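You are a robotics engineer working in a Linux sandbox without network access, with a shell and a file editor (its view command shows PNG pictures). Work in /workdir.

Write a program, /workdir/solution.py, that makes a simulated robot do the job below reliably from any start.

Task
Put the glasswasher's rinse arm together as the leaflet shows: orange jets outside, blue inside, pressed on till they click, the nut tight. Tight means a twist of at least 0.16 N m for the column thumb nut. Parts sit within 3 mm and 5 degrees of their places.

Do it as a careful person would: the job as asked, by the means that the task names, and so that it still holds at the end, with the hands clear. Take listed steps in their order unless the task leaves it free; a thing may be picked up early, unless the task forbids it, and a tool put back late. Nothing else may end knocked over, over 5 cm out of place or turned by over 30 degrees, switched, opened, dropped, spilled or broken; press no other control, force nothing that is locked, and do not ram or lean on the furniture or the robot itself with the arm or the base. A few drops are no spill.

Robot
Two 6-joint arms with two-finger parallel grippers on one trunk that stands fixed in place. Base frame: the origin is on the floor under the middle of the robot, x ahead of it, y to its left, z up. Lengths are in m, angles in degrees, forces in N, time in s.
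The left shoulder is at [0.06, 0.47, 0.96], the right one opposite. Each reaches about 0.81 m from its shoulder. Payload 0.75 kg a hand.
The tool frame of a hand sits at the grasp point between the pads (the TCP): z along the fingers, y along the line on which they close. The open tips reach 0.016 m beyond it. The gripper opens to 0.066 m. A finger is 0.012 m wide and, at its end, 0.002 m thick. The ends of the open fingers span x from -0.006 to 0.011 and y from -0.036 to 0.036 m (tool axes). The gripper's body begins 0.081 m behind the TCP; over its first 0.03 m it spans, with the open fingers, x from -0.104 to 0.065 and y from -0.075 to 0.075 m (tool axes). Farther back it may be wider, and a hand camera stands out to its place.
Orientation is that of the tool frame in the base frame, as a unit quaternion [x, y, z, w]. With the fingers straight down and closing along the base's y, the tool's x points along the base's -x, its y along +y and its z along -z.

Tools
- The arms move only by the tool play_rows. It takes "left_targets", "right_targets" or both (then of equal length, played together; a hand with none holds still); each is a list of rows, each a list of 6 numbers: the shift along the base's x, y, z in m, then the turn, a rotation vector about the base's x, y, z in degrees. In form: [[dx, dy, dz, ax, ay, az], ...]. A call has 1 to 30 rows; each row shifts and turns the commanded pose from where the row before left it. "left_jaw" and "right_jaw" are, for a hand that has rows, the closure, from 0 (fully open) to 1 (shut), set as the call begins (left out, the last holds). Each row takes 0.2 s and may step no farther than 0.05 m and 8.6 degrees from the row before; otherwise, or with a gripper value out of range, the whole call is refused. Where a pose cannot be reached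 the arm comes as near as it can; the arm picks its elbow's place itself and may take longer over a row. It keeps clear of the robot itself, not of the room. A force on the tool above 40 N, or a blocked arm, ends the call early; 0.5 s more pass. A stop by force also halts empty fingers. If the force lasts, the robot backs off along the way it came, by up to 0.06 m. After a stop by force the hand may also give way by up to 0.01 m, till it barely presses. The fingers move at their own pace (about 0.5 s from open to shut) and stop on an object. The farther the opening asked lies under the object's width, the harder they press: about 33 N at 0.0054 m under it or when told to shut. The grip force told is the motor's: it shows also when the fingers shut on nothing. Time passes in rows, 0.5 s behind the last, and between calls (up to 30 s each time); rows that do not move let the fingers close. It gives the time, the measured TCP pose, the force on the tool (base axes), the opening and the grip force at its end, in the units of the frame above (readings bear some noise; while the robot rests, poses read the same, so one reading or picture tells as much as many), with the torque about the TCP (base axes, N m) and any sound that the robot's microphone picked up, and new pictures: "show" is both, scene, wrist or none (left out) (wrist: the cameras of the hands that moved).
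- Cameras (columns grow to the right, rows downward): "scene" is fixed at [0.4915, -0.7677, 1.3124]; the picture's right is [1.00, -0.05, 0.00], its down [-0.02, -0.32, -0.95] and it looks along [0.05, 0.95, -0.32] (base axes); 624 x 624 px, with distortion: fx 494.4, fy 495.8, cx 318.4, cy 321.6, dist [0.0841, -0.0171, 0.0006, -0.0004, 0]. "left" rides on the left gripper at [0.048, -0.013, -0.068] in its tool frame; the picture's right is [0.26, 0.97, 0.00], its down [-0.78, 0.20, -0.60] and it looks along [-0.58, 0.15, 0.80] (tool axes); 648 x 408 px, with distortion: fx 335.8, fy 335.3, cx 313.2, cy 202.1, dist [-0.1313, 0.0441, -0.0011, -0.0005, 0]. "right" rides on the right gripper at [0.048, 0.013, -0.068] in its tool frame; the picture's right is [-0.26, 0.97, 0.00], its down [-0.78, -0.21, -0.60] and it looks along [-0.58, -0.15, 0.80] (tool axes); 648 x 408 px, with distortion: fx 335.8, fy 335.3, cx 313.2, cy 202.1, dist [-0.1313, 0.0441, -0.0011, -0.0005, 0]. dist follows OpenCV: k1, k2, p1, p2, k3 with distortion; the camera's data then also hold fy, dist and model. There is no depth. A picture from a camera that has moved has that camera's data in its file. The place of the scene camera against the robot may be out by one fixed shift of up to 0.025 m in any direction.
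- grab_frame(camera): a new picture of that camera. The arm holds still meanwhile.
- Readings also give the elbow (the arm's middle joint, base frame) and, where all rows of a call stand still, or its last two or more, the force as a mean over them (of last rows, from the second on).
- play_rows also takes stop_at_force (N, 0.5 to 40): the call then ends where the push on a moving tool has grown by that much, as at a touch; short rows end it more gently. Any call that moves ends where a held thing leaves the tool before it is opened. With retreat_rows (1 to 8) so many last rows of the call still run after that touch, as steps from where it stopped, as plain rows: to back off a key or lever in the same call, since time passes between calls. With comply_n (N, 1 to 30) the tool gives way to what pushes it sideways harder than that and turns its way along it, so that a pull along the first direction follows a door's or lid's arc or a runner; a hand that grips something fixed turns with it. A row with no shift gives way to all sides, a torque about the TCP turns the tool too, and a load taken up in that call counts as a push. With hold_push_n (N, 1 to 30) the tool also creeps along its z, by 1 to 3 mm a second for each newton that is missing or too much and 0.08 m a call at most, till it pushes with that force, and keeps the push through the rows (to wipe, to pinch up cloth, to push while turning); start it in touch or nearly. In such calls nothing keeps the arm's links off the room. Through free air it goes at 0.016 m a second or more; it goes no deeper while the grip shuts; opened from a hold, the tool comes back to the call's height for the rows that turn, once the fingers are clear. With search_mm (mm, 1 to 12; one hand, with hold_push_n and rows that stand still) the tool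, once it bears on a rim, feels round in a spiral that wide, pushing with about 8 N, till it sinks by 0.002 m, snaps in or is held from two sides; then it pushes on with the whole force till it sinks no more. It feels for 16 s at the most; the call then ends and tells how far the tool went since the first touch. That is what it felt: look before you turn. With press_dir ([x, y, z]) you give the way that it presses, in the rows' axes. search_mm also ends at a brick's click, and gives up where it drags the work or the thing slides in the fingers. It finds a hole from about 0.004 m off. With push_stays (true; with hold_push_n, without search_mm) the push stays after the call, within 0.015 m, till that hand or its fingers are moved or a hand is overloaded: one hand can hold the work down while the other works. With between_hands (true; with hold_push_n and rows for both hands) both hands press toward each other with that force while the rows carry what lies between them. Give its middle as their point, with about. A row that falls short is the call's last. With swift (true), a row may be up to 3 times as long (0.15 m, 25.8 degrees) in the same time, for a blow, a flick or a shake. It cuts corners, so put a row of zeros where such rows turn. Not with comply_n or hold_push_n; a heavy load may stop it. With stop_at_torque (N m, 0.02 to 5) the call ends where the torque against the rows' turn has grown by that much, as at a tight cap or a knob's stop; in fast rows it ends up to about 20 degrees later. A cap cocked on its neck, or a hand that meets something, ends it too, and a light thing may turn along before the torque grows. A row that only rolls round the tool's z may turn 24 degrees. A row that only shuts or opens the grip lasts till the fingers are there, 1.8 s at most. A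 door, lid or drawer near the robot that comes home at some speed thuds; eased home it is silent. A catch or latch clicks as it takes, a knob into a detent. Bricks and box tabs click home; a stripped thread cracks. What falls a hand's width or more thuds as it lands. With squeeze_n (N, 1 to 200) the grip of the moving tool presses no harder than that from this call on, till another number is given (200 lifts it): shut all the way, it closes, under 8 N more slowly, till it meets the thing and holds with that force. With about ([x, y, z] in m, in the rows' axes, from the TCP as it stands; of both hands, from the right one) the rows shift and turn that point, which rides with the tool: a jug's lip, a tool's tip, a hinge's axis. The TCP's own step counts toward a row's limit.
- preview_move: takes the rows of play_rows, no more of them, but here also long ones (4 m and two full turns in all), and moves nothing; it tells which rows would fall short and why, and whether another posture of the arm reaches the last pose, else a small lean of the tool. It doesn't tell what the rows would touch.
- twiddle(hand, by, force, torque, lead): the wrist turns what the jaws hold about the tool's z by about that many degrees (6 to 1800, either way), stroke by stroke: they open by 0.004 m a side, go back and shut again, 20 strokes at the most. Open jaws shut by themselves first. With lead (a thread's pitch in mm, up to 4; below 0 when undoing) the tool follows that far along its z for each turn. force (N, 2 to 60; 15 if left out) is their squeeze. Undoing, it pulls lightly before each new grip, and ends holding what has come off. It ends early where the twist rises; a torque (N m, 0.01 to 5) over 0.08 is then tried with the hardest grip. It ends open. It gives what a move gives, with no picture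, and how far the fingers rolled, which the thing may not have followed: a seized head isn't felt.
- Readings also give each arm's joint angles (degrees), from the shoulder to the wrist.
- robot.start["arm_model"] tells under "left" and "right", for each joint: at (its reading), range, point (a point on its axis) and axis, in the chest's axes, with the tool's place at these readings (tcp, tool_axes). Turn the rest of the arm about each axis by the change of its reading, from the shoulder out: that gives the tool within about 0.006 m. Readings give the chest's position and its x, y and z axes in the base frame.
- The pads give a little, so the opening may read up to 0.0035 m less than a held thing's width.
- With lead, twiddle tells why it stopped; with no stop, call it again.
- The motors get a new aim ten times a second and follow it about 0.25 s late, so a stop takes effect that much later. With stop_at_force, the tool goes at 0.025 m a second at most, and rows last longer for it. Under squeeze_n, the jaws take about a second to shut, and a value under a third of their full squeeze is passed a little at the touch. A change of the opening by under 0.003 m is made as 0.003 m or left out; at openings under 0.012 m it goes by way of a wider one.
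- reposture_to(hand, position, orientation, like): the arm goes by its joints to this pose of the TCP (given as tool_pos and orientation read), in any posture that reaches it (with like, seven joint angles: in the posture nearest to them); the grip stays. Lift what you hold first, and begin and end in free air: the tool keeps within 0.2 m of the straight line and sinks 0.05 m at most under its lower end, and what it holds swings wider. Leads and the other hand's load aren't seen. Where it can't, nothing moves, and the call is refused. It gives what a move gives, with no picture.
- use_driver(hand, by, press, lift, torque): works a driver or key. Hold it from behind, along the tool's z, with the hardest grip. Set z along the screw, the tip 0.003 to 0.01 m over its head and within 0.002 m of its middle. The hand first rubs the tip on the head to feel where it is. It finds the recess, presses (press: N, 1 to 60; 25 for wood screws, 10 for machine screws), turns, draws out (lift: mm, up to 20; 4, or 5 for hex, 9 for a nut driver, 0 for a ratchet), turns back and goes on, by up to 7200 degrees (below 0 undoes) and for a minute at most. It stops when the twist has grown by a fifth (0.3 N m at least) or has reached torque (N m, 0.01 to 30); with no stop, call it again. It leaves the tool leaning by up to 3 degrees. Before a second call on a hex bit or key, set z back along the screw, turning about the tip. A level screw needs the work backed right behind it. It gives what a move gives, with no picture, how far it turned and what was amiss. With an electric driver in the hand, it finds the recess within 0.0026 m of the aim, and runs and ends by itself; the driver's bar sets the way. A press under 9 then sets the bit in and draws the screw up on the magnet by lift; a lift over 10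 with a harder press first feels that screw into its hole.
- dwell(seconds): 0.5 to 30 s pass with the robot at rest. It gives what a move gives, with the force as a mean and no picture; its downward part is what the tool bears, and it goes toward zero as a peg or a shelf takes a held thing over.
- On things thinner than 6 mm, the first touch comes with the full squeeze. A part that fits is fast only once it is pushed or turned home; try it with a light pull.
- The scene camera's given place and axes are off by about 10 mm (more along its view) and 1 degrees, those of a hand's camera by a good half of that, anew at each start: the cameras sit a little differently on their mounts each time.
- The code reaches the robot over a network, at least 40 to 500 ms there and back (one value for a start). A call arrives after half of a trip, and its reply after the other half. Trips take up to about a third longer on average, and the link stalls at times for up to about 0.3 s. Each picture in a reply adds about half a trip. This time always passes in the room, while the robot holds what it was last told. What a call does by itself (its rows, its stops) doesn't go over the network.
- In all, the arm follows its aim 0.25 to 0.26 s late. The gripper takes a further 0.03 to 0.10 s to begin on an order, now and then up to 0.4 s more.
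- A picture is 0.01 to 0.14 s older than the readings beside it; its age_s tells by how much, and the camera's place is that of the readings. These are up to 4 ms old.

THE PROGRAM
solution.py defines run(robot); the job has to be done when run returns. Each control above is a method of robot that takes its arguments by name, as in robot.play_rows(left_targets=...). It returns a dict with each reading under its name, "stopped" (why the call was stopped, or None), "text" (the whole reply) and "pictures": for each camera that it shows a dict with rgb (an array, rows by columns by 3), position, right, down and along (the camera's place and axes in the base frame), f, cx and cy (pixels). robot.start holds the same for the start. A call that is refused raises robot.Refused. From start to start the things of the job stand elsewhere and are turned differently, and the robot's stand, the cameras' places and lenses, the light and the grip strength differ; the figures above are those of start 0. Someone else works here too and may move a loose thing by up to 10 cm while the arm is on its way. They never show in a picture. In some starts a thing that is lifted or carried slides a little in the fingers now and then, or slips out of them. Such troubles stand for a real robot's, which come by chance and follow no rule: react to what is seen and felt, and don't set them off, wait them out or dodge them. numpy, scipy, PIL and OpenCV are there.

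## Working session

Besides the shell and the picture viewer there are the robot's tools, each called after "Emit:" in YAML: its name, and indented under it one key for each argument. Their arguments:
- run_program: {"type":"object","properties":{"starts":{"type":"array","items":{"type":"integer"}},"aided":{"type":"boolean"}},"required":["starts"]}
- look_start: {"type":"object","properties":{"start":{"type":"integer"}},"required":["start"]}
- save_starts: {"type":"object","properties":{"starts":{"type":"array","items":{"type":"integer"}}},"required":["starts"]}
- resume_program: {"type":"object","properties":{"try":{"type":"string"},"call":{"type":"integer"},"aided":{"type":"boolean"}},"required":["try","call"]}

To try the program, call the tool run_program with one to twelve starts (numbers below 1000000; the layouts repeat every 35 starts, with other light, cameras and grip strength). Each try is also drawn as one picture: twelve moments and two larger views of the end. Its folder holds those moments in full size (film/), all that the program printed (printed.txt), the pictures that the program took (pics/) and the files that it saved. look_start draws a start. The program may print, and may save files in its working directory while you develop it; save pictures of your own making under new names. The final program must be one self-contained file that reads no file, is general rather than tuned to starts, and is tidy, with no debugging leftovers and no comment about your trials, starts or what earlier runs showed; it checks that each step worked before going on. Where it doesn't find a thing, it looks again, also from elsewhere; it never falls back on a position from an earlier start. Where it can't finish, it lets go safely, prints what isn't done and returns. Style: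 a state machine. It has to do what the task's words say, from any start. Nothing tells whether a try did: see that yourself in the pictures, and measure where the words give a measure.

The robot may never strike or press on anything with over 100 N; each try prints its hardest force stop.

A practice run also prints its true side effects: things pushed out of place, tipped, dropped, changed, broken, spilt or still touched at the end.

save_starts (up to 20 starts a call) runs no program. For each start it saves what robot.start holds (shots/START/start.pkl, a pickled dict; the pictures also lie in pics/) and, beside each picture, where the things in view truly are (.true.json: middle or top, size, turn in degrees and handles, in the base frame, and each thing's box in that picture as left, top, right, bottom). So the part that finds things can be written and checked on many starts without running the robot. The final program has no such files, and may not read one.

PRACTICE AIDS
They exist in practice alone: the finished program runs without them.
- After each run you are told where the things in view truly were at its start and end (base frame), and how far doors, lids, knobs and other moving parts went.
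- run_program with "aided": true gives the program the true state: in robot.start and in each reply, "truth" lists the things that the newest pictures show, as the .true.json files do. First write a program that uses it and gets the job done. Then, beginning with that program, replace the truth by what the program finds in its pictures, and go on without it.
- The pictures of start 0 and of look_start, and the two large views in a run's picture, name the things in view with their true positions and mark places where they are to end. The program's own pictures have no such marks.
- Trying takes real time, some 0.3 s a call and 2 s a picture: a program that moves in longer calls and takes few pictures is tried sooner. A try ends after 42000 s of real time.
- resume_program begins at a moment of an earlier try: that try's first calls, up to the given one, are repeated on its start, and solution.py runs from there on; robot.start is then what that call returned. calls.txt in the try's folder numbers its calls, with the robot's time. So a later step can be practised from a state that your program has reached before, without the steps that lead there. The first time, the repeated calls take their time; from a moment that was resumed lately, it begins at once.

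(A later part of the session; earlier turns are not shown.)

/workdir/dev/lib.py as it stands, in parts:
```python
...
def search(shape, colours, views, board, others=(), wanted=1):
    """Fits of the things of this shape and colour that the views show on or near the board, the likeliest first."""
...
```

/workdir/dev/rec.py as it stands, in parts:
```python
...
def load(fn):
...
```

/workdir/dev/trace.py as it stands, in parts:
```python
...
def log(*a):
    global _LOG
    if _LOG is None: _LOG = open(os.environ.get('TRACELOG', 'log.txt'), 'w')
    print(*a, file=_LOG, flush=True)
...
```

Emit:
run_program:
  starts: [403,411,412,413,414,415,416,417,418,419,420,421]
  aided: true

```text
start 403: the program ran to its end; ended at 848 s after 456 calls; force stops 1, the hardest at 40 N; side effects: none; picture: runs/026_start403/film.png
truly, at the start (base frame, m): rinse column middle [0.379, 0.124, 0.96], turned 163.0 degrees; bearing ring middle [0.36, 0.39, 0.918], turned 143.0 degrees; rinse arm middle [0.57, 0.182, 0.925], turned 94.0 degrees; thrust collar middle [0.573, -0.038, 0.917], turned 23.0 degrees; rinse jet middle [0.382, -0.185, 0.908], turned -65.0 degrees; rinse jet middle [0.417, 0.285, 0.92], turned -163.0 degrees; rinse jet middle [0.499, -0.027, 0.92], turned -158.0 degrees; rinse jet middle [0.498, 0.395, 0.92], turned 159.0 degrees; column thumb nut middle [0.385, -0.042, 0.919], turned -54.0 degrees; rinse parts board middle [0.47, 0.14, 0.909], turned -90.0 degrees; cup of grounds middle [0.67, 0.33, 0.933], turned -90.0 degrees; roasted bean jar middle [0.71, 0.2, 0.95], turned -90.0 degrees
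truly, at the end (base frame, m): rinse column middle [0.405, 0.123, 0.96], turned 163.0 degrees; rinse arm middle [0.405, 0.123, 0.973], turned 47.0 degrees; thrust collar middle [0.406, 0.122, 0.991], turned 41.0 degrees; rinse jet middle [0.491, 0.214, 0.988], turned 145.0 degrees; rinse jet middle [0.45, 0.17, 0.988], turned 155.0 degrees; rinse jet middle [0.361, 0.075, 0.988], turned -116.0 degrees; rinse jet middle [0.32, 0.031, 0.988], turned 171.0 degrees; column thumb nut middle [0.405, 0.123, 1.004], turned -121.0 degrees; teal t-shirt middle [0.398, 0.584, 0.932], its own corners (two of the hem, then the upper outer ends) [[0.319, 0.579, 0.901], [0.391, 0.589, 0.901], [0.448, 0.486, 0.901], [0.343, 0.661, 0.901]], the middle of its top edge [0.482, 0.562, 0.905], 20% lying open; bench brush middle [0.55, 0.52, 0.907], turned -82.0 degrees; cupping bowl middle [0.58, 0.71, 0.931], turned -90.0 degrees; rinse parts board middle [0.471, 0.14, 0.909], turned -90.0 degrees
truly, parts that move: grinder crank turns from 0 (shut) to 360 (open) degrees: -0 at the start, -0 to -0 on the way, -0 at the end; print key slides from 0 (shut) to 3 (open) mm: -0 at the start, -0 to -0 on the way, -0 at the end
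Setback: the fingers missed the orange jet.
Setback: a jet has not clicked.
Setback: the right hand's move ended early (stopped in row 2 (right hand): the force on the tool passed its limit at 40 N (the readings are from after the stop); the commanded pose is now the measured one).
The rinse arm is put together.

start 411: the program ran to its end; ended at 1035 s after 570 calls; force stops 0; side effects: none; picture: runs/026_start411/film.png
truly, at the start (base frame, m): rinse column middle [0.462, 0.186, 0.96], turned -120.0 degrees; bearing ring middle [0.565, 0.391, 0.918], turned -163.0 degrees; rinse arm middle [0.592, 0.187, 0.925], turned -90.0 degrees; thrust collar middle [0.602, 0.001, 0.917], turned 100.0 degrees; rinse jet middle [0.468, -0.14, 0.908], turned 76.0 degrees; rinse jet middle [0.473, -0.079, 0.92], turned 162.0 degrees; rinse jet middle [0.407, 0.419, 0.92], turned -112.0 degrees; column thumb nut middle [0.571, -0.118, 0.914], turned 178.0 degrees; teal t-shirt middle [0.448, 0.634, 0.932], its own corners (two of the hem, then the upper outer ends) [[0.369, 0.629, 0.901], [0.441, 0.639, 0.901], [0.498, 0.536, 0.901], [0.393, 0.711, 0.901]], the middle of its top edge [0.532, 0.612, 0.905], 20% lying open; folded teal t-shirt middle [0.436, 0.916, 0.952], turned -90.0 degrees; folded teal t-shirt middle [0.442, 0.91, 0.931], turned -89.0 degrees; folded teal t-shirt middle [0.445, 0.914, 0.91], turned -91.0 degrees; rinse parts board middle [0.514, 0.186, 0.909], turned -90.0 degrees; bench brush middle [0.6, 0.57, 0.907], turned -82.0 degrees; cupping bowl middle [0.63, 0.76, 0.931], turned -90.0 degrees
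truly, at the end (base frame, m): rinse column middle [0.461, 0.183, 0.96], turned -120.0 degrees; rinse arm middle [0.461, 0.182, 0.973], turned -125.0 degrees; rinse jet middle [0.532, 0.285, 0.988], turned 173.0 degrees; rinse jet middle [0.423, 0.129, 0.988], turned 112.0 degrees; rinse jet middle [0.498, 0.236, 0.988], turned -178.0 degrees; rinse jet middle [0.389, 0.08, 0.988], turned 150.0 degrees; column thumb nut middle [0.461, 0.183, 1.004], turned 108.0 degrees; teal t-shirt middle [0.448, 0.634, 0.932], its own corners (two of the hem, then the upper outer ends) [[0.369, 0.629, 0.901], [0.441, 0.639, 0.901], [0.498, 0.536, 0.901], [0.393, 0.711, 0.901]], the middle of its top edge [0.532, 0.612, 0.905], 20% lying open; bench brush middle [0.6, 0.57, 0.907], turned -82.0 degrees; rinse parts board middle [0.514, 0.185, 0.909], turned -90.0 degrees
truly, parts that move: print key slides from 0 (shut) to 3 (open) mm: -0 at the start, -0 to -0 on the way, -0 at the end; grinder crank turns from 0 (shut) to 360 (open) degrees: -0 at the start, -0 to -0 on the way, -0 at the end; label printer cover turns from 0 (shut) to 95 (open) degrees: -0 at the start, -0 to -0 on the way, -0 at the end
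Setback: the blue jet is not where it was.
Setback: a jet has not clicked.
Setback: a jet has not clicked.
Setback: a jet has not clicked.
Setback: a jet has not clicked.
The rinse arm is put together.

start 412: the program ran to its end; ended at 815 s after 469 calls; force stops 0; side effects: none; picture: runs/026_start412/film.png
truly, at the start (base frame, m): rinse column middle [0.354, 0.142, 0.96], turned -136.0 degrees; bearing ring middle [0.429, 0.396, 0.918], turned 85.0 degrees; rinse arm middle [0.587, 0.266, 0.925], turned 96.0 degrees; thrust collar middle [0.62, 0.069, 0.905], turned -15.0 degrees; rinse jet middle [0.502, -0.166, 0.908], turned -52.0 degrees; rinse jet middle [0.424, 0.325, 0.92], turned 96.0 degrees; rinse jet middle [0.497, -0.001, 0.92], turned -34.0 degrees; rinse jet middle [0.518, 0.295, 0.92], turned -28.0 degrees; column thumb nut middle [0.363, -0.174, 0.907], turned -51.0 degrees; rinse parts board middle [0.47, 0.14, 0.909], turned -90.0 degrees
truly, at the end (base frame, m): rinse column middle [0.404, 0.141, 0.96], turned -135.0 degrees; rinse arm middle [0.405, 0.141, 0.973], turned 58.0 degrees; thrust collar middle [0.404, 0.141, 0.991], turned 12.0 degrees; rinse jet middle [0.339, 0.035, 0.988], turned 175.0 degrees; rinse jet middle [0.371, 0.086, 0.988], turned -136.0 degrees; rinse jet middle [0.439, 0.197, 0.988], turned -170.0 degrees; rinse jet middle [0.47, 0.248, 0.988], turned 154.0 degrees; column thumb nut middle [0.404, 0.141, 1.004], turned -1.0 degrees; teal t-shirt middle [0.398, 0.584, 0.932], its own corners (two of the hem, then the upper outer ends) [[0.319, 0.579, 0.901], [0.391, 0.589, 0.901], [0.448, 0.486, 0.901], [0.343, 0.661, 0.901]], the middle of its top edge [0.482, 0.562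, 0.905], 20% lying open; bench brush middle [0.55, 0.52, 0.907], turned -82.0 degrees; cupping bowl middle [0.58, 0.71, 0.931], turned -90.0 degrees
truly, parts that move: grinder crank turns from 0 (shut) to 360 (open) degrees: -0 at the start, -0 to -0 on the way, -0 at the end; print key slides from 0 (shut) to 3 (open) mm: -0 at the start, -0 to -0 on the way, -0 at the end; label printer cover turns from 0 (shut) to 95 (open) degrees: -0 at the start, -0 to -0 on the way, -0 at the end
Setback: the orange jet would not go over its spigot.
The rinse arm is put together.

start 413: the program ran to its end; ended at 1114 s after 495 calls; force stops 0; side effects: none; picture: runs/026_start413/film.png
truly, at the start (base frame, m): rinse column middle [0.387, 0.142, 0.96], turned 103.0 degrees; bearing ring middle [0.399, 0.305, 0.918], turned 108.0 degrees; rinse arm middle [0.589, 0.123, 0.925], turned -89.0 degrees; thrust collar middle [0.501, 0.162, 0.917], turned -42.0 degrees; rinse jet middle [0.447, -0.01, 0.92], turned -76.0 degrees; rinse jet middle [0.455, 0.284, 0.92], turned 62.0 degrees; rinse jet middle [0.357, -0.012, 0.92], turned 10.0 degrees; rinse jet middle [0.519, 0.265, 0.92], turned 1.0 degrees; column thumb nut middle [0.361, -0.097, 0.919], turned 52.0 degrees; rinse parts board middle [0.47, 0.14, 0.909], turned -90.0 degrees
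truly, at the end (base frame, m): rinse column middle [0.411, 0.145, 0.96], turned 104.0 degrees; bearing ring middle [0.411, 0.145, 0.954], turned 35.0 degrees; rinse arm middle [0.411, 0.145, 0.973], turned -47.0 degrees; thrust collar middle [0.411, 0.145, 0.991], turned -44.0 degrees; rinse jet middle [0.325, 0.236, 0.988], turned -131.0 degrees; rinse jet middle [0.455, 0.097, 0.988], turned -138.0 degrees; rinse jet middle [0.366, 0.192, 0.988], turned -120.0 degrees; rinse jet middle [0.496, 0.054, 0.988], turned -135.0 degrees; column thumb nut middle [0.411, 0.145, 1.004], turned 90.0 degrees; teal t-shirt middle [0.398, 0.584, 0.932], its own corners (two of the hem, then the upper outer ends) [[0.319, 0.579, 0.901], [0.391, 0.589, 0.901], [0.448, 0.486, 0.901], [0.343, 0.661, 0.901]], the middle of its top edge [0.482, 0.562, 0.905], 20% lying open; bench brush middle [0.55, 0.52, 0.907], turned -82.0 degrees; cupping bowl middle [0.58, 0.71, 0.931], turned -90.0 degrees
truly, parts that move: grinder crank turns from 0 (shut) to 360 (open) degrees: -0 at the start, -0 to -0 on the way, -0 at the end; print key slides from 0 (shut) to 3 (open) mm: -0 at the start, -0 to -0 on the way, -0 at the end
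Setback: the white ring slipped out of the left hand.
Setback: the rinse arm slipped out of the left hand.
The rinse arm is put together.

start 414: the program ran to its end; ended at 726 s after 428 calls; force stops 0; side effects: none; picture: runs/026_start414/film.png
truly, at the start (base frame, m): rinse column middle [0.361, 0.247, 0.96], turned 125.0 degrees; bearing ring middle [0.555, 0.366, 0.918], turned 179.0 degrees; rinse arm middle [0.588, 0.143, 0.925], turned 80.0 degrees; thrust collar middle [0.604, 0.362, 0.912], turned -125.0 degrees; rinse jet middle [0.393, 0.003, 0.92], turned 167.0 degrees; rinse jet middle [0.442, 0.391, 0.92], turned -90.0 degrees; rinse jet middle [0.534, -0.041, 0.92], turned -167.0 degrees; rinse jet middle [0.501, 0.373, 0.92], turned 126.0 degrees; column thumb nut middle [0.364, -0.036, 0.919], turned -2.0 degrees; rinse parts board middle [0.47, 0.24, 0.909], turned -90.0 degrees
truly, at the end (base frame, m): rinse column middle [0.411, 0.247, 0.96], turned 125.0 degrees; bearing ring middle [0.411, 0.247, 0.954], turned 178.0 degrees; rinse arm middle [0.411, 0.247, 0.973], turned 56.0 degrees; thrust collar middle [0.411, 0.247, 0.991], turned -139.0 degrees; rinse jet middle [0.341, 0.143, 0.988], turned -141.0 degrees; rinse jet middle [0.447, 0.301, 0.988], turned -167.0 degrees; rinse jet middle [0.374, 0.193, 0.988], turned -19.0 degrees; rinse jet middle [0.481, 0.351, 0.988], turned 162.0 degrees; column thumb nut middle [0.411, 0.247, 1.004], turned 0.0 degrees; teal t-shirt middle [0.398, 0.684, 0.932], its own corners (two of the hem, then the upper outer ends) [[0.319, 0.679, 0.901], [0.391, 0.689, 0.901], [0.448, 0.586, 0.901], [0.343, 0.761, 0.901]], the middle of its top edge [0.482, 0.662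, 0.905], 20% lying open; rinse parts board middle [0.472, 0.24, 0.909], turned -90.0 degrees; bench brush middle [0.55, 0.62, 0.907], turned -82.0 degrees; sample pouch middle [0.62, -0.58, 0.906]; cup of grounds middle [0.67, 0.43, 0.933], turned -90.0 degrees
truly, parts that move: print key slides from 0 (shut) to 3 (open) mm: -0 at the start, -0 to -0 on the way, -0 at the end; grinder crank turns from 0 (shut) to 360 (open) degrees: -0 at the start, -0 to -0 on the way, -0 at the end
Setback: the rinse arm slipped out of the left hand.
Setback: the blue jet slipped out of the right hand.
Setback: the right hand's move ended early (stopped in row 3 (right hand): the held thing left the tool; the commanded pose is now the measured one).
The rinse arm is put together.

start 415: the program ran to its end; ended at 428 s after 129 calls; force stops 0; side effects: none; picture: runs/026_start415/film.png
truly, at the start (base frame, m): rinse column middle [0.415, 0.117, 0.96], turned -64.0 degrees; bearing ring middle [0.4, 0.265, 0.918], turned -90.0 degrees; rinse arm middle [0.548, 0.14, 0.925], turned -90.0 degrees; thrust collar middle [0.606, 0.022, 0.912], turned -103.0 degrees; rinse jet middle [0.52, -0.097, 0.92], turned 141.0 degrees; rinse jet middle [0.485, 0.298, 0.92], turned 133.0 degrees; rinse jet middle [0.392, -0.148, 0.92], turned -123.0 degrees; rinse jet middle [0.366, 0.358, 0.92], turned -69.0 degrees; column thumb nut middle [0.453, -0.178, 0.907], turned -21.0 degrees; rinse parts board middle [0.47, 0.14, 0.909], turned -90.0 degrees
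truly, at the end (base frame, m): rinse column middle [0.415, 0.117, 0.96], turned -64.0 degrees; bearing ring middle [0.415, 0.117, 0.954], turned -135.0 degrees; rinse arm middle [0.52, 0.162, 0.926], turned -48.0 degrees; rinse jet middle [0.39, -0.2, 0.908], turned 99.0 degrees; column thumb nut middle [0.453, -0.178, 0.907], turned -21.0 degrees; teal t-shirt middle [0.398, 0.584, 0.932], its own corners (two of the hem, then the upper outer ends) [[0.319, 0.579, 0.901], [0.391, 0.589, 0.901], [0.448, 0.486, 0.901], [0.343, 0.661, 0.901]], the middle of its top edge [0.482, 0.562, 0.905], 20% lying open; bench brush middle [0.55, 0.52, 0.907], turned -82.0 degrees; cupping bowl middle [0.58, 0.71, 0.931], turned -90.0 degrees; rinse parts board middle [0.47, 0.14, 0.909], turned -90.0 degrees
truly, parts that move: grinder crank turns from 0 (shut) to 360 (open) degrees: -0 at the start, -0 to -0 on the way, -0 at the end; print key slides from 0 (shut) to 3 (open) mm: -0 at the start, -0 to -0 on the way, -0 at the end; label printer cover turns from 0 (shut) to 95 (open) degrees: -0 at the start, -0 to -0 on the way, -0 at the end
Setback: the rinse arm slipped out of the left hand.
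Setback: the rinse arm is nowhere to be seen.
Setback: the rinse arm is nowhere to be seen.
Setback: the rinse arm is nowhere to be seen.
Setback: the rinse arm is nowhere to be seen.
Not done: rinse arm, blue jet, blue jet, orange jet, orange jet, red collar, thumb nut.

start 416: the program ran to its end; ended at 439 s after 130 calls; force stops 0; side effects: none; picture: runs/026_start416/film.png
truly, at the start (base frame, m): rinse column middle [0.38, 0.15, 0.96], turned 180.0 degrees; bearing ring middle [0.337, 0.352, 0.915], turned 52.0 degrees; rinse arm middle [0.548, 0.14, 0.925], turned -90.0 degrees; thrust collar middle [0.608, 0.082, 0.911], turned -61.0 degrees; rinse jet middle [0.449, -0.195, 0.908], turned 64.0 degrees; rinse jet middle [0.483, 0.296, 0.92], turned -154.0 degrees; rinse jet middle [0.505, -0.169, 0.908], turned -36.0 degrees; rinse jet middle [0.591, 0.256, 0.92], turned -96.0 degrees; column thumb nut middle [0.518, -0.109, 0.919], turned -122.0 degrees; teal t-shirt middle [0.398, 0.584, 0.932], its own corners (two of the hem, then the upper outer ends) [[0.319, 0.579, 0.901], [0.391, 0.589, 0.901], [0.448, 0.486, 0.901], [0.343, 0.661, 0.901]], the middle of its top edge [0.482, 0.562, 0.905], 20% lying open; folded teal t-shirt middle [0.386, 0.866, 0.952], turned -90.0 degrees; folded teal t-shirt middle [0.392, 0.86, 0.931], turned -89.0 degrees; folded teal t-shirt middle [0.395, 0.864, 0.91], turned -91.0 degrees; cupping bowl middle [0.58, 0.71, 0.931], turned -90.0 degrees; bench brush middle [0.55, 0.52, 0.907], turned -82.0 degrees; rinse parts board middle [0.47, 0.14, 0.909], turned -90.0 degrees
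truly, at the end (base frame, m): rinse column middle [0.405, 0.148, 0.96], turned 180.0 degrees; bearing ring middle [0.405, 0.147, 0.954], turned 91.0 degrees; rinse arm middle [0.348, 0.189, 0.935], turned -132.0 degrees; thrust collar middle [0.609, 0.082, 0.911], turned -61.0 degrees; rinse jet middle [0.449, -0.195, 0.908], turned 64.0 degrees; rinse jet middle [0.484, 0.296, 0.92], turned -154.0 degrees; rinse jet middle [0.505, -0.169, 0.908], turned -36.0 degrees; rinse jet middle [0.592, 0.255, 0.92], turned -96.0 degrees; column thumb nut middle [0.519, -0.109, 0.919], turned -122.0 degrees; teal t-shirt middle [0.398, 0.584, 0.932], its own corners (two of the hem, then the upper outer ends) [[0.319, 0.579, 0.901], [0.391, 0.589, 0.901], [0.448, 0.486, 0.901], [0.343, 0.661, 0.901]], the middle of its top edge [0.482, 0.562, 0.905], 20% lying open; bench brush middle [0.55, 0.52, 0.907], turned -82.0 degrees; cupping bowl middle [0.58, 0.71, 0.931], turned -90.0 degrees
truly, parts that move: grinder crank turns from 0 (shut) to 360 (open) degrees: -0 at the start, -0 to -0 on the way, -0 at the end; print key slides from 0 (shut) to 3 (open) mm: -0 at the start, -0 to -0 on the way, -0 at the end; label printer cover turns from 0 (shut) to 95 (open) degrees: -0 at the start, -0 to -0 on the way, -0 at the end
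Setback: the rinse arm slipped out of the left hand.
Setback: the rinse arm is nowhere to be seen.
Setback: the rinse arm is nowhere to be seen.
Setback: the rinse arm is nowhere to be seen.
Setback: the rinse arm is nowhere to be seen.
Not done: rinse arm, blue jet, blue jet, orange jet, orange jet, red collar, thumb nut.

start 417: the program ran to its end; ended at 1738 s after 312 calls; force stops 0; side effects: none; picture: runs/026_start417/film.png
truly, at the start (base frame, m): rinse column middle [0.325, 0.13, 0.958], turned -152.0 degrees; bearing ring middle [0.334, 0.336, 0.914], turned -102.0 degrees; rinse arm middle [0.532, 0.241, 0.925], turned -93.0 degrees; thrust collar middle [0.458, 0.144, 0.917], turned 124.0 degrees; rinse jet middle [0.357, -0.14, 0.92], turned 138.0 degrees; rinse jet middle [0.468, 0.262, 0.92], turned 165.0 degrees; rinse jet middle [0.434, -0.137, 0.92], turned 91.0 degrees; column thumb nut middle [0.41, -0.046, 0.919], turned 99.0 degrees; rinse parts board middle [0.47, 0.14, 0.909], turned -90.0 degrees
truly, at the end (base frame, m): rinse column middle [0.404, 0.087, 0.96], turned -149.0 degrees; rinse arm middle [0.535, 0.239, 0.925], turned -93.0 degrees; thrust collar middle [0.464, 0.141, 0.917], turned 122.0 degrees; rinse jet middle [0.362, -0.144, 0.92], turned 138.0 degrees; rinse jet middle [0.495, 0.283, 0.92], turned -3.0 degrees; rinse jet middle [0.439, -0.14, 0.92], turned 91.0 degrees; rinse jet middle [0.451, 0.382, 0.92], turned 157.0 degrees; column thumb nut middle [0.415, -0.049, 0.919], turned 99.0 degrees; teal t-shirt middle [0.398, 0.584, 0.932], its own corners (two of the hem, then the upper outer ends) [[0.319, 0.58, 0.901], [0.391, 0.589, 0.901], [0.447, 0.486, 0.901], [0.343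, 0.661, 0.901]], the middle of its top edge [0.482, 0.562, 0.905], 20% lying open; rinse parts board middle [0.474, 0.137, 0.909], turned -90.0 degrees; bench brush middle [0.55, 0.52, 0.907], turned -82.0 degrees; label printer middle [0.91, -0.27, 0.95], turned -90.0 degrees; roasted bean jar middle [0.71, 0.2, 0.95], turned -90.0 degrees; label printer cover middle [0.961, -0.27, 0.991], turned to -0.0 degrees (shut 0.0, open 95.0)
truly, parts that move: grinder crank turns from 0 (shut) to 360 (open) degrees: -0 at the start, -0 to -0 on the way, -0 at the end; print key slides from 0 (shut) to 3 (open) mm: -0 at the start, -0 to -0 on the way, -0 at the end; label printer cover turns from 0 (shut) to 95 (open) degrees: -0 at the start, -0 to -0 on the way, -0 at the end
Setback: the white ring slipped out of the left hand.

start 418: the program ran to its end; ended at 839 s after 408 calls; force stops 0; side effects: none; picture: runs/026_start418/film.png
truly, at the start (base frame, m): rinse column middle [0.43, 0.14, 0.96], turned -90.0 degrees; bearing ring middle [0.543, 0.372, 0.918], turned 24.0 degrees; rinse arm middle [0.548, 0.14, 0.925], turned -90.0 degrees; thrust collar middle [0.332, -0.069, 0.911], turned 129.0 degrees; rinse jet middle [0.352, -0.005, 0.92], turned 158.0 degrees; rinse jet middle [0.463, 0.255, 0.92], turned 161.0 degrees; rinse jet middle [0.426, -0.054, 0.92], turned -128.0 degrees; rinse jet middle [0.486, 0.386, 0.92], turned 129.0 degrees; column thumb nut middle [0.531, -0.08, 0.919], turned 172.0 degrees; rinse parts board middle [0.47, 0.14, 0.909], turned -90.0 degrees
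truly, at the end (base frame, m): rinse column middle [0.43, 0.14, 0.96], turned -90.0 degrees; rinse arm middle [0.43, 0.14, 0.973], turned -61.0 degrees; rinse jet middle [0.491, 0.031, 0.988], turned -150.0 degrees; rinse jet middle [0.398, 0.197, 0.988], turned -136.0 degrees; rinse jet middle [0.461, 0.084, 0.988], turned 20.0 degrees; rinse jet middle [0.369, 0.249, 0.988], turned -143.0 degrees; column thumb nut middle [0.43, 0.14, 1.004], turned 49.0 degrees; teal t-shirt middle [0.398, 0.584, 0.932], its own corners (two of the hem, then the upper outer ends) [[0.319, 0.579, 0.901], [0.391, 0.589, 0.901], [0.448, 0.486, 0.901], [0.343, 0.661, 0.901]], the middle of its top edge [0.482, 0.562, 0.905], 20% lying open; bench brush middle [0.55, 0.52, 0.907], turned -82.0 degrees; cupping bowl middle [0.58, 0.71, 0.931], turned -90.0 degrees
truly, parts that move: grinder crank turns from 0 (shut) to 360 (open) degrees: -0 at the start, -0 to -0 on the way, -0 at the end; print key slides from 0 (shut) to 3 (open) mm: -0 at the start, -0 to -0 on the way, -0 at the end
Setback: the blue jet slipped out of the left hand.
Setback: the orange jet slipped out of the left hand.
Setback: the red collar slipped out of the left hand.
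Setback: the thumb nut slipped out of the right hand.
The rinse arm is put together.

start 419: the program ran to its end; ended at 989 s after 462 calls; force stops 0; side effects: none; picture: runs/026_start419/film.png
truly, at the start (base frame, m): rinse column middle [0.48, 0.09, 0.96], turned -90.0 degrees; bearing ring middle [0.421, -0.025, 0.918], turned 179.0 degrees; rinse arm middle [0.614, -0.158, 0.925], turned 89.0 degrees; thrust collar middle [0.387, -0.179, 0.913], turned 23.0 degrees; rinse jet middle [0.492, -0.189, 0.92], turned -115.0 degrees; rinse jet middle [0.456, 0.235, 0.92], turned 137.0 degrees; rinse jet middle [0.525, -0.217, 0.908], turned -151.0 degrees; rinse jet middle [0.572, 0.202, 0.92], turned -163.0 degrees; column thumb nut middle [0.486, -0.111, 0.919], turned -161.0 degrees; rinse parts board middle [0.52, 0.09, 0.909], turned -90.0 degrees
truly, at the end (base frame, m): rinse column middle [0.451, 0.123, 0.96], turned -93.0 degrees; rinse arm middle [0.451, 0.124, 0.973], turned 119.0 degrees; thrust collar middle [0.451, 0.124, 0.991], turned -62.0 degrees; rinse jet middle [0.391, 0.234, 0.988], turned -67.0 degrees; rinse jet middle [0.42, 0.181, 0.988], turned -141.0 degrees; rinse jet middle [0.482, 0.067, 0.988], turned -166.0 degrees; rinse jet middle [0.511, 0.014, 0.988], turned -75.0 degrees; column thumb nut middle [0.451, 0.123, 1.004], turned -54.0 degrees; teal t-shirt middle [0.448, 0.534, 0.932], its own corners (two of the hem, then the upper outer ends) [[0.369, 0.529, 0.901], [0.441, 0.539, 0.901], [0.498, 0.436, 0.901], [0.393, 0.611, 0.901]], the middle of its top edge [0.532, 0.512, 0.905], 20% lying open; bench brush middle [0.6, 0.47, 0.907], turned -82.0 degrees; folded teal t-shirt middle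 [0.436, 0.816, 0.952], turned -90.0 degrees; folded teal t-shirt middle [0.442, 0.81, 0.931], turned -89.0 degrees; cupping bowl middle [0.63, 0.66, 0.931], turned -90.0 degrees; folded teal t-shirt middle [0.445, 0.814, 0.91], turned -91.0 degrees
truly, parts that move: print key slides from 0 (shut) to 3 (open) mm: -0 at the start, -0 to -0 on the way, -0 at the end; grinder crank turns from 0 (shut) to 360 (open) degrees: -0 at the start, -0 to -0 on the way, -0 at the end
Setback: the white ring slipped out of the left hand.
Setback: the white ring is not where it was.
Setback: the rinse arm slipped out of the left hand.
Setback: the orange jet slipped out of the right hand.
Setback: the red collar slipped out of the right hand.
The rinse arm is put together.

start 420: the program ran to its end; ended at 433 s after 135 calls; force stops 0; side effects: none; picture: runs/026_start420/film.png
truly, at the start (base frame, m): rinse column middle [0.453, 0.128, 0.96], turned -112.0 degrees; bearing ring middle [0.511, 0.366, 0.918], turned 12.0 degrees; rinse arm middle [0.611, 0.361, 0.927], turned -87.0 degrees; thrust collar middle [0.386, -0.012, 0.913], turned -166.0 degrees; rinse jet middle [0.516, -0.19, 0.908], turned 16.0 degrees; rinse jet middle [0.461, 0.279, 0.92], turned 124.0 degrees; rinse jet middle [0.455, -0.12, 0.92], turned -22.0 degrees; rinse jet middle [0.403, 0.337, 0.92], turned 66.0 degrees; column thumb nut middle [0.471, -0.076, 0.919], turned 46.0 degrees; teal t-shirt middle [0.448, 0.584, 0.932], its own corners (two of the hem, then the upper outer ends) [[0.369, 0.58, 0.901], [0.441, 0.589, 0.901], [0.497, 0.486, 0.901], [0.393, 0.661, 0.901]], the middle of its top edge [0.532, 0.562, 0.905], 20% lying open; folded teal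 t-shirt middle [0.435, 0.866, 0.952], turned -90.0 degrees; folded teal t-shirt middle [0.442, 0.86, 0.931], turned -89.0 degrees; folded teal t-shirt middle [0.445, 0.865, 0.91], turned -91.0 degrees; rinse parts board middle [0.52, 0.14, 0.909], turned -90.0 degrees; cupping bowl middle [0.63, 0.71, 0.931], turned -90.0 degrees
truly, at the end (base frame, m): rinse column middle [0.453, 0.128, 0.96], turned -112.0 degrees; bearing ring middle [0.453, 0.128, 0.954], turned 27.0 degrees; rinse arm middle [0.367, 0.134, 0.921], turned -85.0 degrees; thrust collar middle [0.368, -0.027, 0.905], turned 148.0 degrees; rinse jet middle [0.516, -0.19, 0.908], turned 16.0 degrees; rinse jet middle [0.459, 0.28, 0.92], turned 143.0 degrees; rinse jet middle [0.455, -0.122, 0.92], turned -85.0 degrees; rinse jet middle [0.403, 0.339, 0.92], turned 112.0 degrees; column thumb nut middle [0.471, -0.076, 0.919], turned 46.0 degrees; teal t-shirt middle [0.448, 0.584, 0.932], its own corners (two of the hem, then the upper outer ends) [[0.369, 0.58, 0.901], [0.441, 0.589, 0.901], [0.497, 0.486, 0.901], [0.393, 0.661, 0.901]], the middle of its top edge [0.532, 0.562, 0.905], 20% lying open; bench brush middle [0.6, 0.52, 0.907], turned -82.0 degrees
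truly, parts that move: print key slides from 0 (shut) to 3 (open) mm: -0 at the start, -0 to -0 on the way, -0 at the end; grinder crank turns from 0 (shut) to 360 (open) degrees: -0 at the start, -0 to -0 on the way, -0 at the end; label printer cover turns from 0 (shut) to 95 (open) degrees: -0 at the start, -0 to -0 on the way, -0 at the end
Setback: the rinse arm slipped out of the left hand.
Setback: the rinse arm is nowhere to be seen.
Setback: the rinse arm is nowhere to be seen.
Setback: the rinse arm is nowhere to be seen.
Setback: the rinse arm is nowhere to be seen.
Not done: rinse arm, blue jet, blue jet, orange jet, orange jet, red collar, thumb nut.

start 421: the program ran to its end; ended at 437 s after 153 calls; force stops 0; side effects: none; picture: runs/026_start421/film.png
truly, at the start (base frame, m): rinse column middle [0.349, 0.091, 0.96], turned -132.0 degrees; rinse arm middle [0.548, 0.09, 0.925], turned -90.0 degrees; thrust collar middle [0.4, -0.035, 0.917], turned -90.0 degrees; rinse jet middle [0.534, -0.151, 0.92], turned 108.0 degrees; rinse jet middle [0.402, -0.102, 0.92], turned 151.0 degrees; column thumb nut middle [0.451, -0.058, 0.919], turned -96.0 degrees; teal t-shirt middle [0.398, 0.534, 0.932], its own corners (two of the hem, then the upper outer ends) [[0.319, 0.529, 0.901], [0.391, 0.539, 0.901], [0.448, 0.436, 0.901], [0.343, 0.611, 0.901]], the middle of its top edge [0.482, 0.512, 0.905], 20% lying open; folded teal t-shirt middle [0.386, 0.816, 0.952], turned -90.0 degrees; folded teal t-shirt middle [0.392, 0.81, 0.931], turned -89.0 degrees; folded teal t-shirt middle [0.395, 0.814, 0.91], turned -91.0 degrees; cupping bowl middle [0.58, 0.66, 0.931], turned -90.0 degrees; rinse parts board middle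 [0.47, 0.09, 0.909], turned -90.0 degrees; cupping bowl middle [0.58, 0.765, 0.931], turned -90.0 degrees; bench brush middle [0.55, 0.47, 0.907], turned -82.0 degrees
truly, at the end (base frame, m): rinse column middle [0.402, 0.086, 0.96], turned -135.0 degrees; bearing ring middle [0.402, 0.087, 0.954], turned -17.0 degrees; rinse arm middle [0.338, 0.022, 0.924], turned -13.0 degrees; thrust collar middle [0.402, -0.035, 0.917], turned -90.0 degrees; rinse jet middle [0.404, -0.102, 0.92], turned 151.0 degrees; column thumb nut middle [0.453, -0.058, 0.919], turned -96.0 degrees; teal t-shirt middle [0.398, 0.534, 0.932], its own corners (two of the hem, then the upper outer ends) [[0.319, 0.529, 0.901], [0.391, 0.539, 0.901], [0.448, 0.436, 0.901], [0.343, 0.611, 0.901]], the middle of its top edge [0.482, 0.512, 0.905], 20% lying open; bench brush middle [0.55, 0.47, 0.907], turned -82.0 degrees; cupping bowl middle [0.58, 0.66, 0.931], turned -90.0 degrees; folded teal t-shirt middle [0.386, 0.816, 0.952], turned -90.0 degrees; folded teal t-shirt middle [0.392, 0.81, 0.931], turned -89.0 degrees; folded teal t-shirt middle [0.395, 0.814, 0.91], turned -91.0 degrees
truly, parts that move: grinder crank turns from 0 (shut) to 360 (open) degrees: -0 at the start, -0 to -0 on the way, -0 at the end; print key slides from 0 (shut) to 3 (open) mm: -0 at the start, -0 to -0 on the way, -0 at the end
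Setback: the rinse arm slipped out of the left hand.
Setback: the rinse arm is nowhere to be seen.
Setback: the rinse arm is nowhere to be seen.
Setback: the rinse arm is nowhere to be seen.
Setback: the rinse arm is nowhere to be seen.
Not done: rinse arm, blue jet, blue jet, orange jet, orange jet, red collar, thumb nut.
```

```bash
cd /workdir; for s in 415 416 420 421; do echo "--- $s"; awk '/@@ dropped/{f=1} f' runs/026_start$s/log.txt | grep -E "dropped|find rinse arm .* TRUE" | head -4 | cut -c1-140; done; echo; grep -E "^==|SETBACK|@@" runs/026_start417/log.txt | awk '{print $2}' | uniq -c | head -30 | tr '\n' ' '; echo; awk '/@@ dropped/{f=1} f' runs/026_start417/log.txt | grep -vE "^  [0-9]+ " | head -30 | cut -c1-150
```

```text
--- 415
@@ dropped from [474.9 137.1 1035.7]
     find rinse arm False [456.3 125.8 912.1] t0.0 h126 s0.12 c0.47   TRUE [520 162 926] y-48 t180
     find rinse arm False [474.6 159.2 912.1] t0.0 h128 s0.09 c0.11   TRUE [520 162 926] y-48 t180
     find rinse arm False [209.4 358.6 913.3] t20.3 h91 s0.43 c0.26   TRUE [520 162 926] y-48 t180
--- 416
@@ dropped from [362.4 183.6 1050.9]
     find rinse arm False [347.4 193.1 912.8] t0.0 h46 s0.33 c0.90   TRUE [348 189 935] y-132 t38
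     find rinse arm False [357.0 189.2 912.2] t0.0 h47 s0.24 c0.95   TRUE [348 189 935] y-132 t38
     find rinse arm False [360.6 197.2 913.3] t1.4 h53 s0.44 c0.86   TRUE [348 189 935] y-132 t38
--- 420
@@ dropped from [388.9 138.4 1047.8]
     find rinse arm False [397.8 133.9 912.2] t0.0 h105 s0.11 c0.40   TRUE [367 134 921] y-85 t90
     find rinse arm False [403.0 133.5 911.7] t0.0 h105 s0.11 c0.42   TRUE [367 134 921] y-85 t90
     find rinse arm False [368.4 123.0 905.5] t5.8 h93 s0.43 c0.89   TRUE [367 134 921] y-85 t90
--- 421
@@ dropped from [374.7 73.9 1131.1]
     find rinse arm False [373.5 61.2 912.0] t0.0 h-177 s0.09 c0.64   TRUE [338 22 924] y-13 t171
     find rinse arm False [371.2 63.7 911.8] t0.0 h-175 s0.15 c0.71   TRUE [338 22 924] y-13 t171
     find rinse arm False [737.4 -2.0 907.2] t22.1 h92 s0.45 c0.19   TRUE [338 22 924] y-13 t171

      1 survey       1 choose       2 stand_column       1 choose       1 look_closely       1 pick       1 carry       1 thread_on       1 FAULT       1 dropped       1 SETBACK       1 recover       1 choose       1 look_closely       1 seek       1 choose       1 look_closely       1 seek       1 choose       1 look_closely       1 seek       1 choose       1 look_closely       1 seek       1 choose       1 look_closely       1 seek       1 choose       1 look_closely       1 seek 
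@@ dropped from [421.1 110.6 1041.8]
!! SETBACK the white ring slipped out of the left hand
== recover white ring t=110 cpu=43
== choose white ring t=114 cpu=43
== look_closely white ring t=114 cpu=43
TRACE ERROR Traceback (most recent call last):
  File "solution.py", line 2645, in new
    try: after(r, *a, **k)
         ~~~~~^^^^^^^^^^^^
  File "solution.py", line 2658, in _
    log(f"  {self.robot.n} {r['clock']:.0f}s {h.side[0]} {who[0]:9s} r{len(k.get(h.side + '_targets', []))} {f1(h.pose[:3, 3] * 1000)} F{f1(h.force, 0
                                                          ~~~^^^
IndexError: list index out of range

     find white ring False [354.8 140.1 929.5] t60.1 h-180 s0.62 c0.03   TRUE [506 793 916] y-96 t90
TRACE ERROR Traceback (most recent call last):
  File "solution.py", line 2645, in new
    try: after(r, *a, **k)
         ~~~~~^^^^^^^^^^^^
  File "solution.py", line 2658, in _
    log(f"  {self.robot.n} {r['clock']:.0f}s {h.side[0]} {who[0]:9s} r{len(k.get(h.side + '_targets', []))} {f1(h.pose[:3, 3] * 1000)} F{f1(h.force, 0
                                                          ~~~^^^
IndexError: list index out of range

     find white ring False [419.0 92.8 924.2] t23.4 h158 s0.22 c1.00   TRUE [506 793 916] y-96 t90
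== seek white ring t=126 cpu=48
TRACE ERROR Traceback (most recent call last):
  File "solution.py", line 2645, in new
    try: after(r, *a, **k)
         ~~~~~^^^^^^^^^^^^
```

```bash
cd /workdir && cat dev/mont.py | head -20; for s in 415 416 420 421; do ls runs/026_start$s/pics/*.png | sed -n '1p;$p' ; awk '/@@ dropped/{f=1} f' runs/026_start$s/log.txt | grep -E "^  [0-9]+ .*travel" | head -5 | awk '{printf "%s ", $1}'; echo; ls runs/026_start$s/pics/*.png | sed 's/.*\///' | sed -n '20,40p' | tr '\n' ' '; echo; done
```

```text
import cv2,sys,numpy as np,os,glob
def mont(files,out,cols=3,scale=1.0):
    ims=[]
    for f in files:
        im=cv2.imread(f) if isinstance(f,str) else f
        if im.shape[:2]!=(408,648) and isinstance(f,str):
            k=408/im.shape[0]; t=cv2.resize(im,None,fx=k,fy=k,interpolation=cv2.INTER_AREA); im=np.zeros((408,648,3),np.uint8); im[:t.shape[0],:min(648,t.shape[1])]=t[:408,:648]
        if scale!=1: im=cv2.resize(im,None,fx=scale,fy=scale,interpolation=cv2.INTER_AREA if scale<1 else cv2.INTER_CUBIC)
        if isinstance(f,str): cv2.putText(im,os.path.basename(f)[:-4],(5,18),0,0.6,(0,255,255),2)
        ims.append(im)
    while len(ims)%cols: ims.append(np.zeros_like(ims[0]))
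    cv2.imwrite(out,np.vstack([np.hstack(ims[i:i+cols]) for i in range(0,len(ims),cols)]))
if __name__=='__main__':
    d=sys.argv[1]; cols=int(sys.argv[2]); sc=float(sys.argv[3]); fs=[]
    for a in sys.argv[4:]:
        fs+=sorted(glob.glob(f'{d}/pics/{int(a):03d}_[lr]*.png')) if a.isdigit() else sorted(glob.glob(f'{d}/{a}'))
    mont(fs,'/workdir/dev/m.png',cols,sc)
runs/026_start415/pics/000_left.png
runs/026_start415/pics/158_right.png

017_left.png 018_left.png 020_left.png 031_left.png 032_left.png 049_left.png 051_left.png 052_left.png 067_left.png 075_left.png 077_left.png 078_left.png 080_left.png 081_left.png 083_left.png 084_left.png 087_right.png 089_left.png 092_right.png 095_left.png 096_left.png 
runs/026_start416/pics/000_left.png
runs/026_start416/pics/161_right.png

017_left.png 018_left.png 027_left.png 029_left.png 030_left.png 032_left.png 039_left.png 041_left.png 059_left.png 060_left.png 062_left.png 071_left.png 080_left.png 081_left.png 083_left.png 084_left.png 085_left.png 087_left.png 088_left.png 090_left.png 093_right.png 
runs/026_start420/pics/000_left.png
runs/026_start420/pics/166_right.png

017_left.png 018_left.png 020_left.png 028_left.png 030_left.png 049_left.png 050_left.png 052_left.png 067_left.png 075_left.png 077_left.png 078_left.png 080_left.png 083_right.png 086_left.png 088_right.png 091_left.png 093_left.png 096_right.png 098_left.png 100_left.png 
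runs/026_start421/pics/000_left.png
runs/026_start421/pics/184_right.png

017_left.png 018_left.png 029_left.png 032_left.png 033_left.png 034_left.png 047_left.png 049_left.png 055_left.png 056_left.png 058_left.png 065_left.png 066_left.png 084_left.png 085_left.png 087_left.png 096_left.png 105_left.png 107_left.png 108_left.png 110_left.png 
```

```bash
cd /workdir && python - <<'EOF'
import re,glob,numpy as np
n=0
for f in sorted(glob.glob('runs/02[0-6]_start*/log.txt')):
    first=None; name=''
    for l in open(f):
        if l.startswith('== pick'): first=None; name=l[8:22]; n+=1
        m=re.search(r'held \[(.*?)\] p(\S+) ay\S+ taken \[(.*?)\] p(\S+) s(\S+)',l)
        if m:
            h=np.array(m[1].split(),float); p=float(m[2]); t=np.array(m[3].split(),float); tp=float(m[4])
            if first is None:
                first=(h,p)
                continue
            d=np.linalg.norm(h-first[0]); dp=abs((p-first[1]+180)%360-180)
            if d>1.8 or dp>5: print(f[5:-8],name,first[0],first[1],'->',h,p,'s',m[5]); first=(h,p)
print(n)
EOF
grep -c thud runs/02[0-5]_start*/log.txt | grep -v ":0"
```

```text
021_start1 orange jet t=3 [5.2 0.1 9.6] 70.7 -> [5.2 0.1 9.6] 80.1 s 0.66
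021_start21 rinse arm t=12 [ 5.4 -0.  23.4] 7.4 -> [ 6.  -0.1 25.8] 8.7 s 0.39
021_start21 rinse arm t=12 [ 6.  -0.1 25.8] 8.7 -> [ 6.3 -0.  28. ] 8.2 s 0.41
021_start21 rinse arm t=12 [ 6.3 -0.  28. ] 8.2 -> [ 7.  -0.  35.2] 8.3 s 0.42
021_start3 white ring t=5 [ 2.9  0.  12. ] -7.9 -> [ 3.   0.  14.9] -7.5 s 0.73
021_start32 rinse arm t=16 [-2.7 -0.2 22.5] -22.3 -> [-10.6  -0.4  28.8] -32.9 s 0.42
021_start8 rinse arm t=16 [12.6  0.1 20.7] 36.6 -> [11.9  0.4 27.9] 28.8 s 0.40
021_start8 rinse arm t=33 [-2.  -0.3 20.7] -23.1 -> [-3.6 -0.2 19.9] -31.6 s 0.68
023_start1 orange jet t=3 [ 3.3 -0.1  9.8] 63.0 -> [ 3.8 -0.2  8.8] 178.9 s 0.68
023_start14 red collar t=4 [ 2.6  0.2 13.3] 14.0 -> [ 4.1  0.2 14.3] 13.7 s 0.73
023_start19 orange jet t=2 [ 4.1 -0.1  8. ] -14.5 -> [ 3.  -0.1  5.7] -15.4 s 0.86
023_start19 orange jet t=4 [ 3.1 -0.1 11.5] -14.5 -> [ 2.  -0.1 14.9] -21.1 s 0.86
023_start19 orange jet t=4 [ 2.  -0.1 14.9] -21.1 -> [ 0.9  0.  15.3] -29.9 s 0.82
024_start362 blue jet t=258 [ 4.6  0.  12. ] 102.1 -> [6.3 0.4 7.5] 121.1 s 0.69
024_start379 thumb nut t=53 [ 3.2 -0.1 10.3] -23.6 -> [ 1.8  0.1 11.8] -23.9 s 0.68
025_start384 blue jet t=262 [ 2.6 -0.1  8. ] 65.2 -> [ 2.2 -0.   8.3] 77.8 s 0.60
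026_start412 orange jet t=3 [ 2.8  0.  11.4] -37.3 -> [ 3.  -0.  10.9] -45.5 s 0.84
026_start412 orange jet t=3 [ 3.  -0.  10.9] -45.5 -> [ 3.6  0.  10. ] -55.3 s 0.80
026_start419 blue jet t=413 [ 3.6  0.2 10.5] -53.1 -> [ 4.8 -0.1  8. ] -53.3 s 0.79
598
runs/021_start32/log.txt:1
```

```bash
cd /workdir && sed -i 's/who = \[w for w in who if w not in (\(.*\))\]$/who = [w for w in who if w not in (\1)] + ["travel"]/' dev/trace.py && grep -n 'who = ' dev/trace.py | cut -c1-60; for s in 411 403; do echo "--- $s"; grep -v -E "^  File|^    |^TRACE|^Index|^$" runs/026_start$s/log.txt | awk '/== set_jet orange/{f=1} /== look_closely red/{f=0} f' | grep -E "==|SETB| (press|push) |snap|pop" | cut -c1-100 | awk '/ press | push /{printf "%s%s:z%s F%s%s %s| ", $1,$3,substr($8,1,6),$11,($9 ~ /F/?"":""),$13; next} {print ""; print}' | cut -c1-700; done
```

```text
66:    who = [f.f_code.co_name for f in (sys._getframe(i) fo
--- 411

== set_jet orange jet t=341 cpu=69
181l:z987.6] F18] | 182l:z983.4] F19] | 183l:z983.8] F16] | 
== verify orange jet t=361 cpu=70

== choose orange jet t=361 cpu=70

== look_closely orange jet t=361 cpu=70

== pick orange jet t=370 cpu=71

== turn_arm orange jet t=370 cpu=74

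== verify rinse arm t=394 cpu=75

== choose rinse arm t=394 cpu=75

== look_closely orange jet t=394 cpu=75

== pick orange jet t=401 cpu=76

== carry orange jet t=417 cpu=79

== lay_down orange jet t=417 cpu=79

== look_closely orange jet t=426 cpu=80

== pick orange jet t=437 cpu=80

== carry orange jet t=451 cpu=81

== set_jet orange jet t=451 cpu=81
236l:z986.3] F16] | 237l:z983.9] F20] | 238l:z983.7] F14] | 
== verify orange jet t=472 cpu=81

== choose orange jet t=472 cpu=81

== press_home orange jet t=472 cpu=81
258l:z1000.8 F15] | 258r:z996.8] F15] | 259l:z1000.6 F20] | 259r:z996.6] F19] | 260l:z1000.6 F22] | 260r:z996.5] F14] | 261l:z999.7] F20] snap| 261r:z995.1] F24] snap| 262l:z994.7] F22] | 262r:z994.6] F30] | 263l:z995.0] F6] | 263r:z994.8] F12] | 
!! SETBACK a jet has not clicked

== recover orange jet t=515 cpu=82

== choose orange jet t=518 cpu=82

== verify orange jet t=518 cpu=82

== choose orange jet t=526 cpu=82

== verify orange jet t=526 cpu=82

== choose orange jet t=528 cpu=83

== press_home orange jet t=528 cpu=83
288l:z996.6] F18] | 288r:z1004.4 F16] | 289l:z996.8] F15] | 289r:z1004.1 F11] | 290l:z993.7] F21] | 290r:z1003.3 F16] | 291l:z993.7] F21] | 291r:z1003.2 F27] | 292l:z993.9] F8] | 292r:z1003.4 F11] | 
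!! SETBACK a jet has not clicked

== recover orange jet t=569 cpu=83

== choose orange jet t=572 cpu=83

== verify orange jet t=572 cpu=83

== choose orange jet t=579 cpu=84

== verify orange jet t=579 cpu=84

== choose orange jet t=588 cpu=84

== press_home orange jet t=588 cpu=84
322l:z998.6] F16] | 322r:z992.1] F11] | 323l:z998.8] F18] | 323r:z991.9] F20] | 324l:z998.8] F21] | 324r:z991.2] F24] | 325l:z997.6] F21] | 325r:z990.4] F24] | 326l:z994.4] F23] | 326r:z990.2] F25] | 327l:z994.1] F34] | 327r:z990.0] F33] | 328l:z994.4] F8] | 328r:z990.4] F8] | 
!! SETBACK a jet has not clicked

== recover blue jet t=632 cpu=85

== choose blue jet t=635 cpu=85

== verify blue jet t=635 cpu=85

== choose blue jet t=645 cpu=85

== verify blue jet t=645 cpu=85

== choose blue jet t=647 cpu=86

== press_home blue jet t=647 cpu=86
360l:z993.4] F17] | 360r:z997.9] F17] | 361l:z993.5] F25] | 361r:z997.4] F17] | 362l:z993.4] F31] | 362r:z997.2] F19] | 363l:z993.3] F32] | 363r:z995.9] F24] | 364l:z993.3] F32] | 364r:z990.8] F30] | 365l:z993.1] F21] | 365r:z991.5] F13] | 
!! SETBACK a jet has not clicked

== recover blue jet t=695 cpu=86

== choose blue jet t=698 cpu=86

== verify blue jet t=698 cpu=86

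== choose blue jet t=708 cpu=87

== verify blue jet t=708 cpu=87

== choose blue jet t=712 cpu=87

== press_home blue jet t=712 cpu=87
398l:z995.9] F16] | 398r:z1003.2 F14] | 399l:z995.5] F22] snap| 399r:z1002.1 F20] snap| 400l:z995.5] F14] | 400r:z1002.2 F7] | 
== choose orange jet t=752 cpu=87

== verify orange jet t=752 cpu=87

== choose orange jet t=763 cpu=88

== verify orange jet t=763 cpu=88

== choose orange jet t=767 cpu=88
--- 403

== set_jet orange jet t=308 cpu=64
156l:z982.8] F18] | 157l:z978.8] F19] | 158l:z979.3] F16] | 
== verify orange jet t=330 cpu=64

== choose orange jet t=330 cpu=64

== look_closely orange jet t=330 cpu=64

== pick orange jet t=340 cpu=65

!! SETBACK the fingers missed the orange jet

== recover orange jet t=350 cpu=69

== choose orange jet t=354 cpu=69

== look_closely orange jet t=354 cpu=69

== pick orange jet t=357 cpu=70

== carry orange jet t=375 cpu=75

== lay_down orange jet t=375 cpu=75

== look_closely orange jet t=387 cpu=75

== pick orange jet t=396 cpu=76

== carry orange jet t=414 cpu=76

== set_jet orange jet t=414 cpu=76
209l:z988.6] F17] | 210l:z986.2] F16] | 211l:z986.3] F14] | 
== verify orange jet t=438 cpu=77

== choose orange jet t=438 cpu=77

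== press_home orange jet t=438 cpu=77
227l:z1003.1 F12] snap| 227r:z991.5] F21] snap| 228l:z1003.6 F19] | 228r:z990.9] F17] | 229l:z1003.3 F20] | 229r:z990.4] F33] | 230l:z1004.0 F10] | 230r:z990.4] F16] | 
!! SETBACK a jet has not clicked

== recover orange jet t=474 cpu=77

== choose orange jet t=477 cpu=77

== verify orange jet t=477 cpu=77

== choose orange jet t=485 cpu=78

== verify orange jet t=485 cpu=78

== choose orange jet t=488 cpu=78

== press_home orange jet t=488 cpu=78
259l:z999.6] F12] | 259r:z991.5] F24] | 260l:z1000.2 F21] | 260r:z991.0] F29] | 261l:z998.8] F18] snap| 261r:z990.4] F29] snap| 262l:z999.2] F8] | 262r:z990.5] F13] | 
!! SETBACK the right hand's move ended early (stopped in row 2 (right hand): the force on the tool p

== recover orange jet t=525 cpu=79

== choose orange jet t=528 cpu=79

== verify orange jet t=528 cpu=79

== choose orange jet t=536 cpu=79

== verify orange jet t=536 cpu=79

== choose orange jet t=545 cpu=80
```

```bash
cd /workdir && python - <<'EOF'
import re,glob,sys,pickle
sys.path.insert(0,'dev')
for f in sorted(glob.glob('runs/02[3-6]_start*/log.pkl')):
    fh=open(f,'rb'); gf=[]; out=[]
    while True:
        try: name,kw,r,dt=pickle.load(fh)
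        except Exception: break
        for s in ('left','right'):
            if s+'_gripper_force' in r and 0.012<r[s+'_gripper_width']<0.017 and r[s+'_gripper_force']>10: gf.append(r[s+'_gripper_force'])
        if 'snap' in str(r.get('heard')):
            out.append('/'.join(f"{r[s+'_force'][2]:.0f}" for s in ('left','right') if s+'_targets' in kw))
    if out: print(f[5:8],f[14:-8],f'grip {max(gf):.0f}',' '.join(out),end=' || ')
EOF
```

```text
023 1 grip 34 18 16 25/26 || 023 14 grip 32 22 15 14 22/15 || 023 19 grip 34 20 22 20 16 || 023 20 grip 27 15 20 17 24/22 || 023 21 grip 34 11 13 || 023 30 grip 29 17 19 20 22/17 || 023 31 grip 34 17 17 13 21 || 023 32 grip 34 19 19 17 17 || 023 6 grip 25 22 19 20 21/23 || 023 8 grip 26 14 22 14 22/21 || 024 350 grip 32 13 20 19 22/30 || 024 352 grip 29 21 25 23/14 24/27 || 024 357 grip 34 18 20 14 22/17 || 024 360 grip 33 16 18 25/22 22/18 || 024 362 grip 34 16 17 16 28/25 || 024 365 grip 34 20 22 19 24/11 || 024 373 grip 32 19 19 17 || 024 374 grip 32 16 16 15 20/20 || 024 375 grip 34 23 26/15 18 20 || 024 379 grip 31 14 21 16 24/13 || 024 383 grip 32 21 16 20 19 || 024 384 grip 34 22 || 025 373 grip 32 24 15 17 14 || 025 384 grip 34 16 21 18 16 || 025 388 grip 34 20 15 15 13/21 || 025 389 grip 34 20 16 17 20 || 025 390 grip 34 22 17 16 21 || 025 394 grip 34 19 20 14 27/26 || 025 396 grip 34 18 21 15/20 18/18 || 025 398 grip 34 22 21 18/17 21/14 || 025 401 grip 32 22 20 15/21 23/22 || 025 402 grip 34 18 19 16 23 || 025 407 grip 34 17 27 21 18/23 || 026 403 grip 34 18 14 12/21 18/29 || 026 411 grip 34 20 16 20/24 22/20 || 026 412 grip 30 23 22 22 25/22 || 026 413 grip 34 18 17 13 21/18 || 026 414 grip 32 20 20 18 14 || 026 418 grip 32 22 23 16 21/15 || 026 419 grip 34 20 20 16 16 || 
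```

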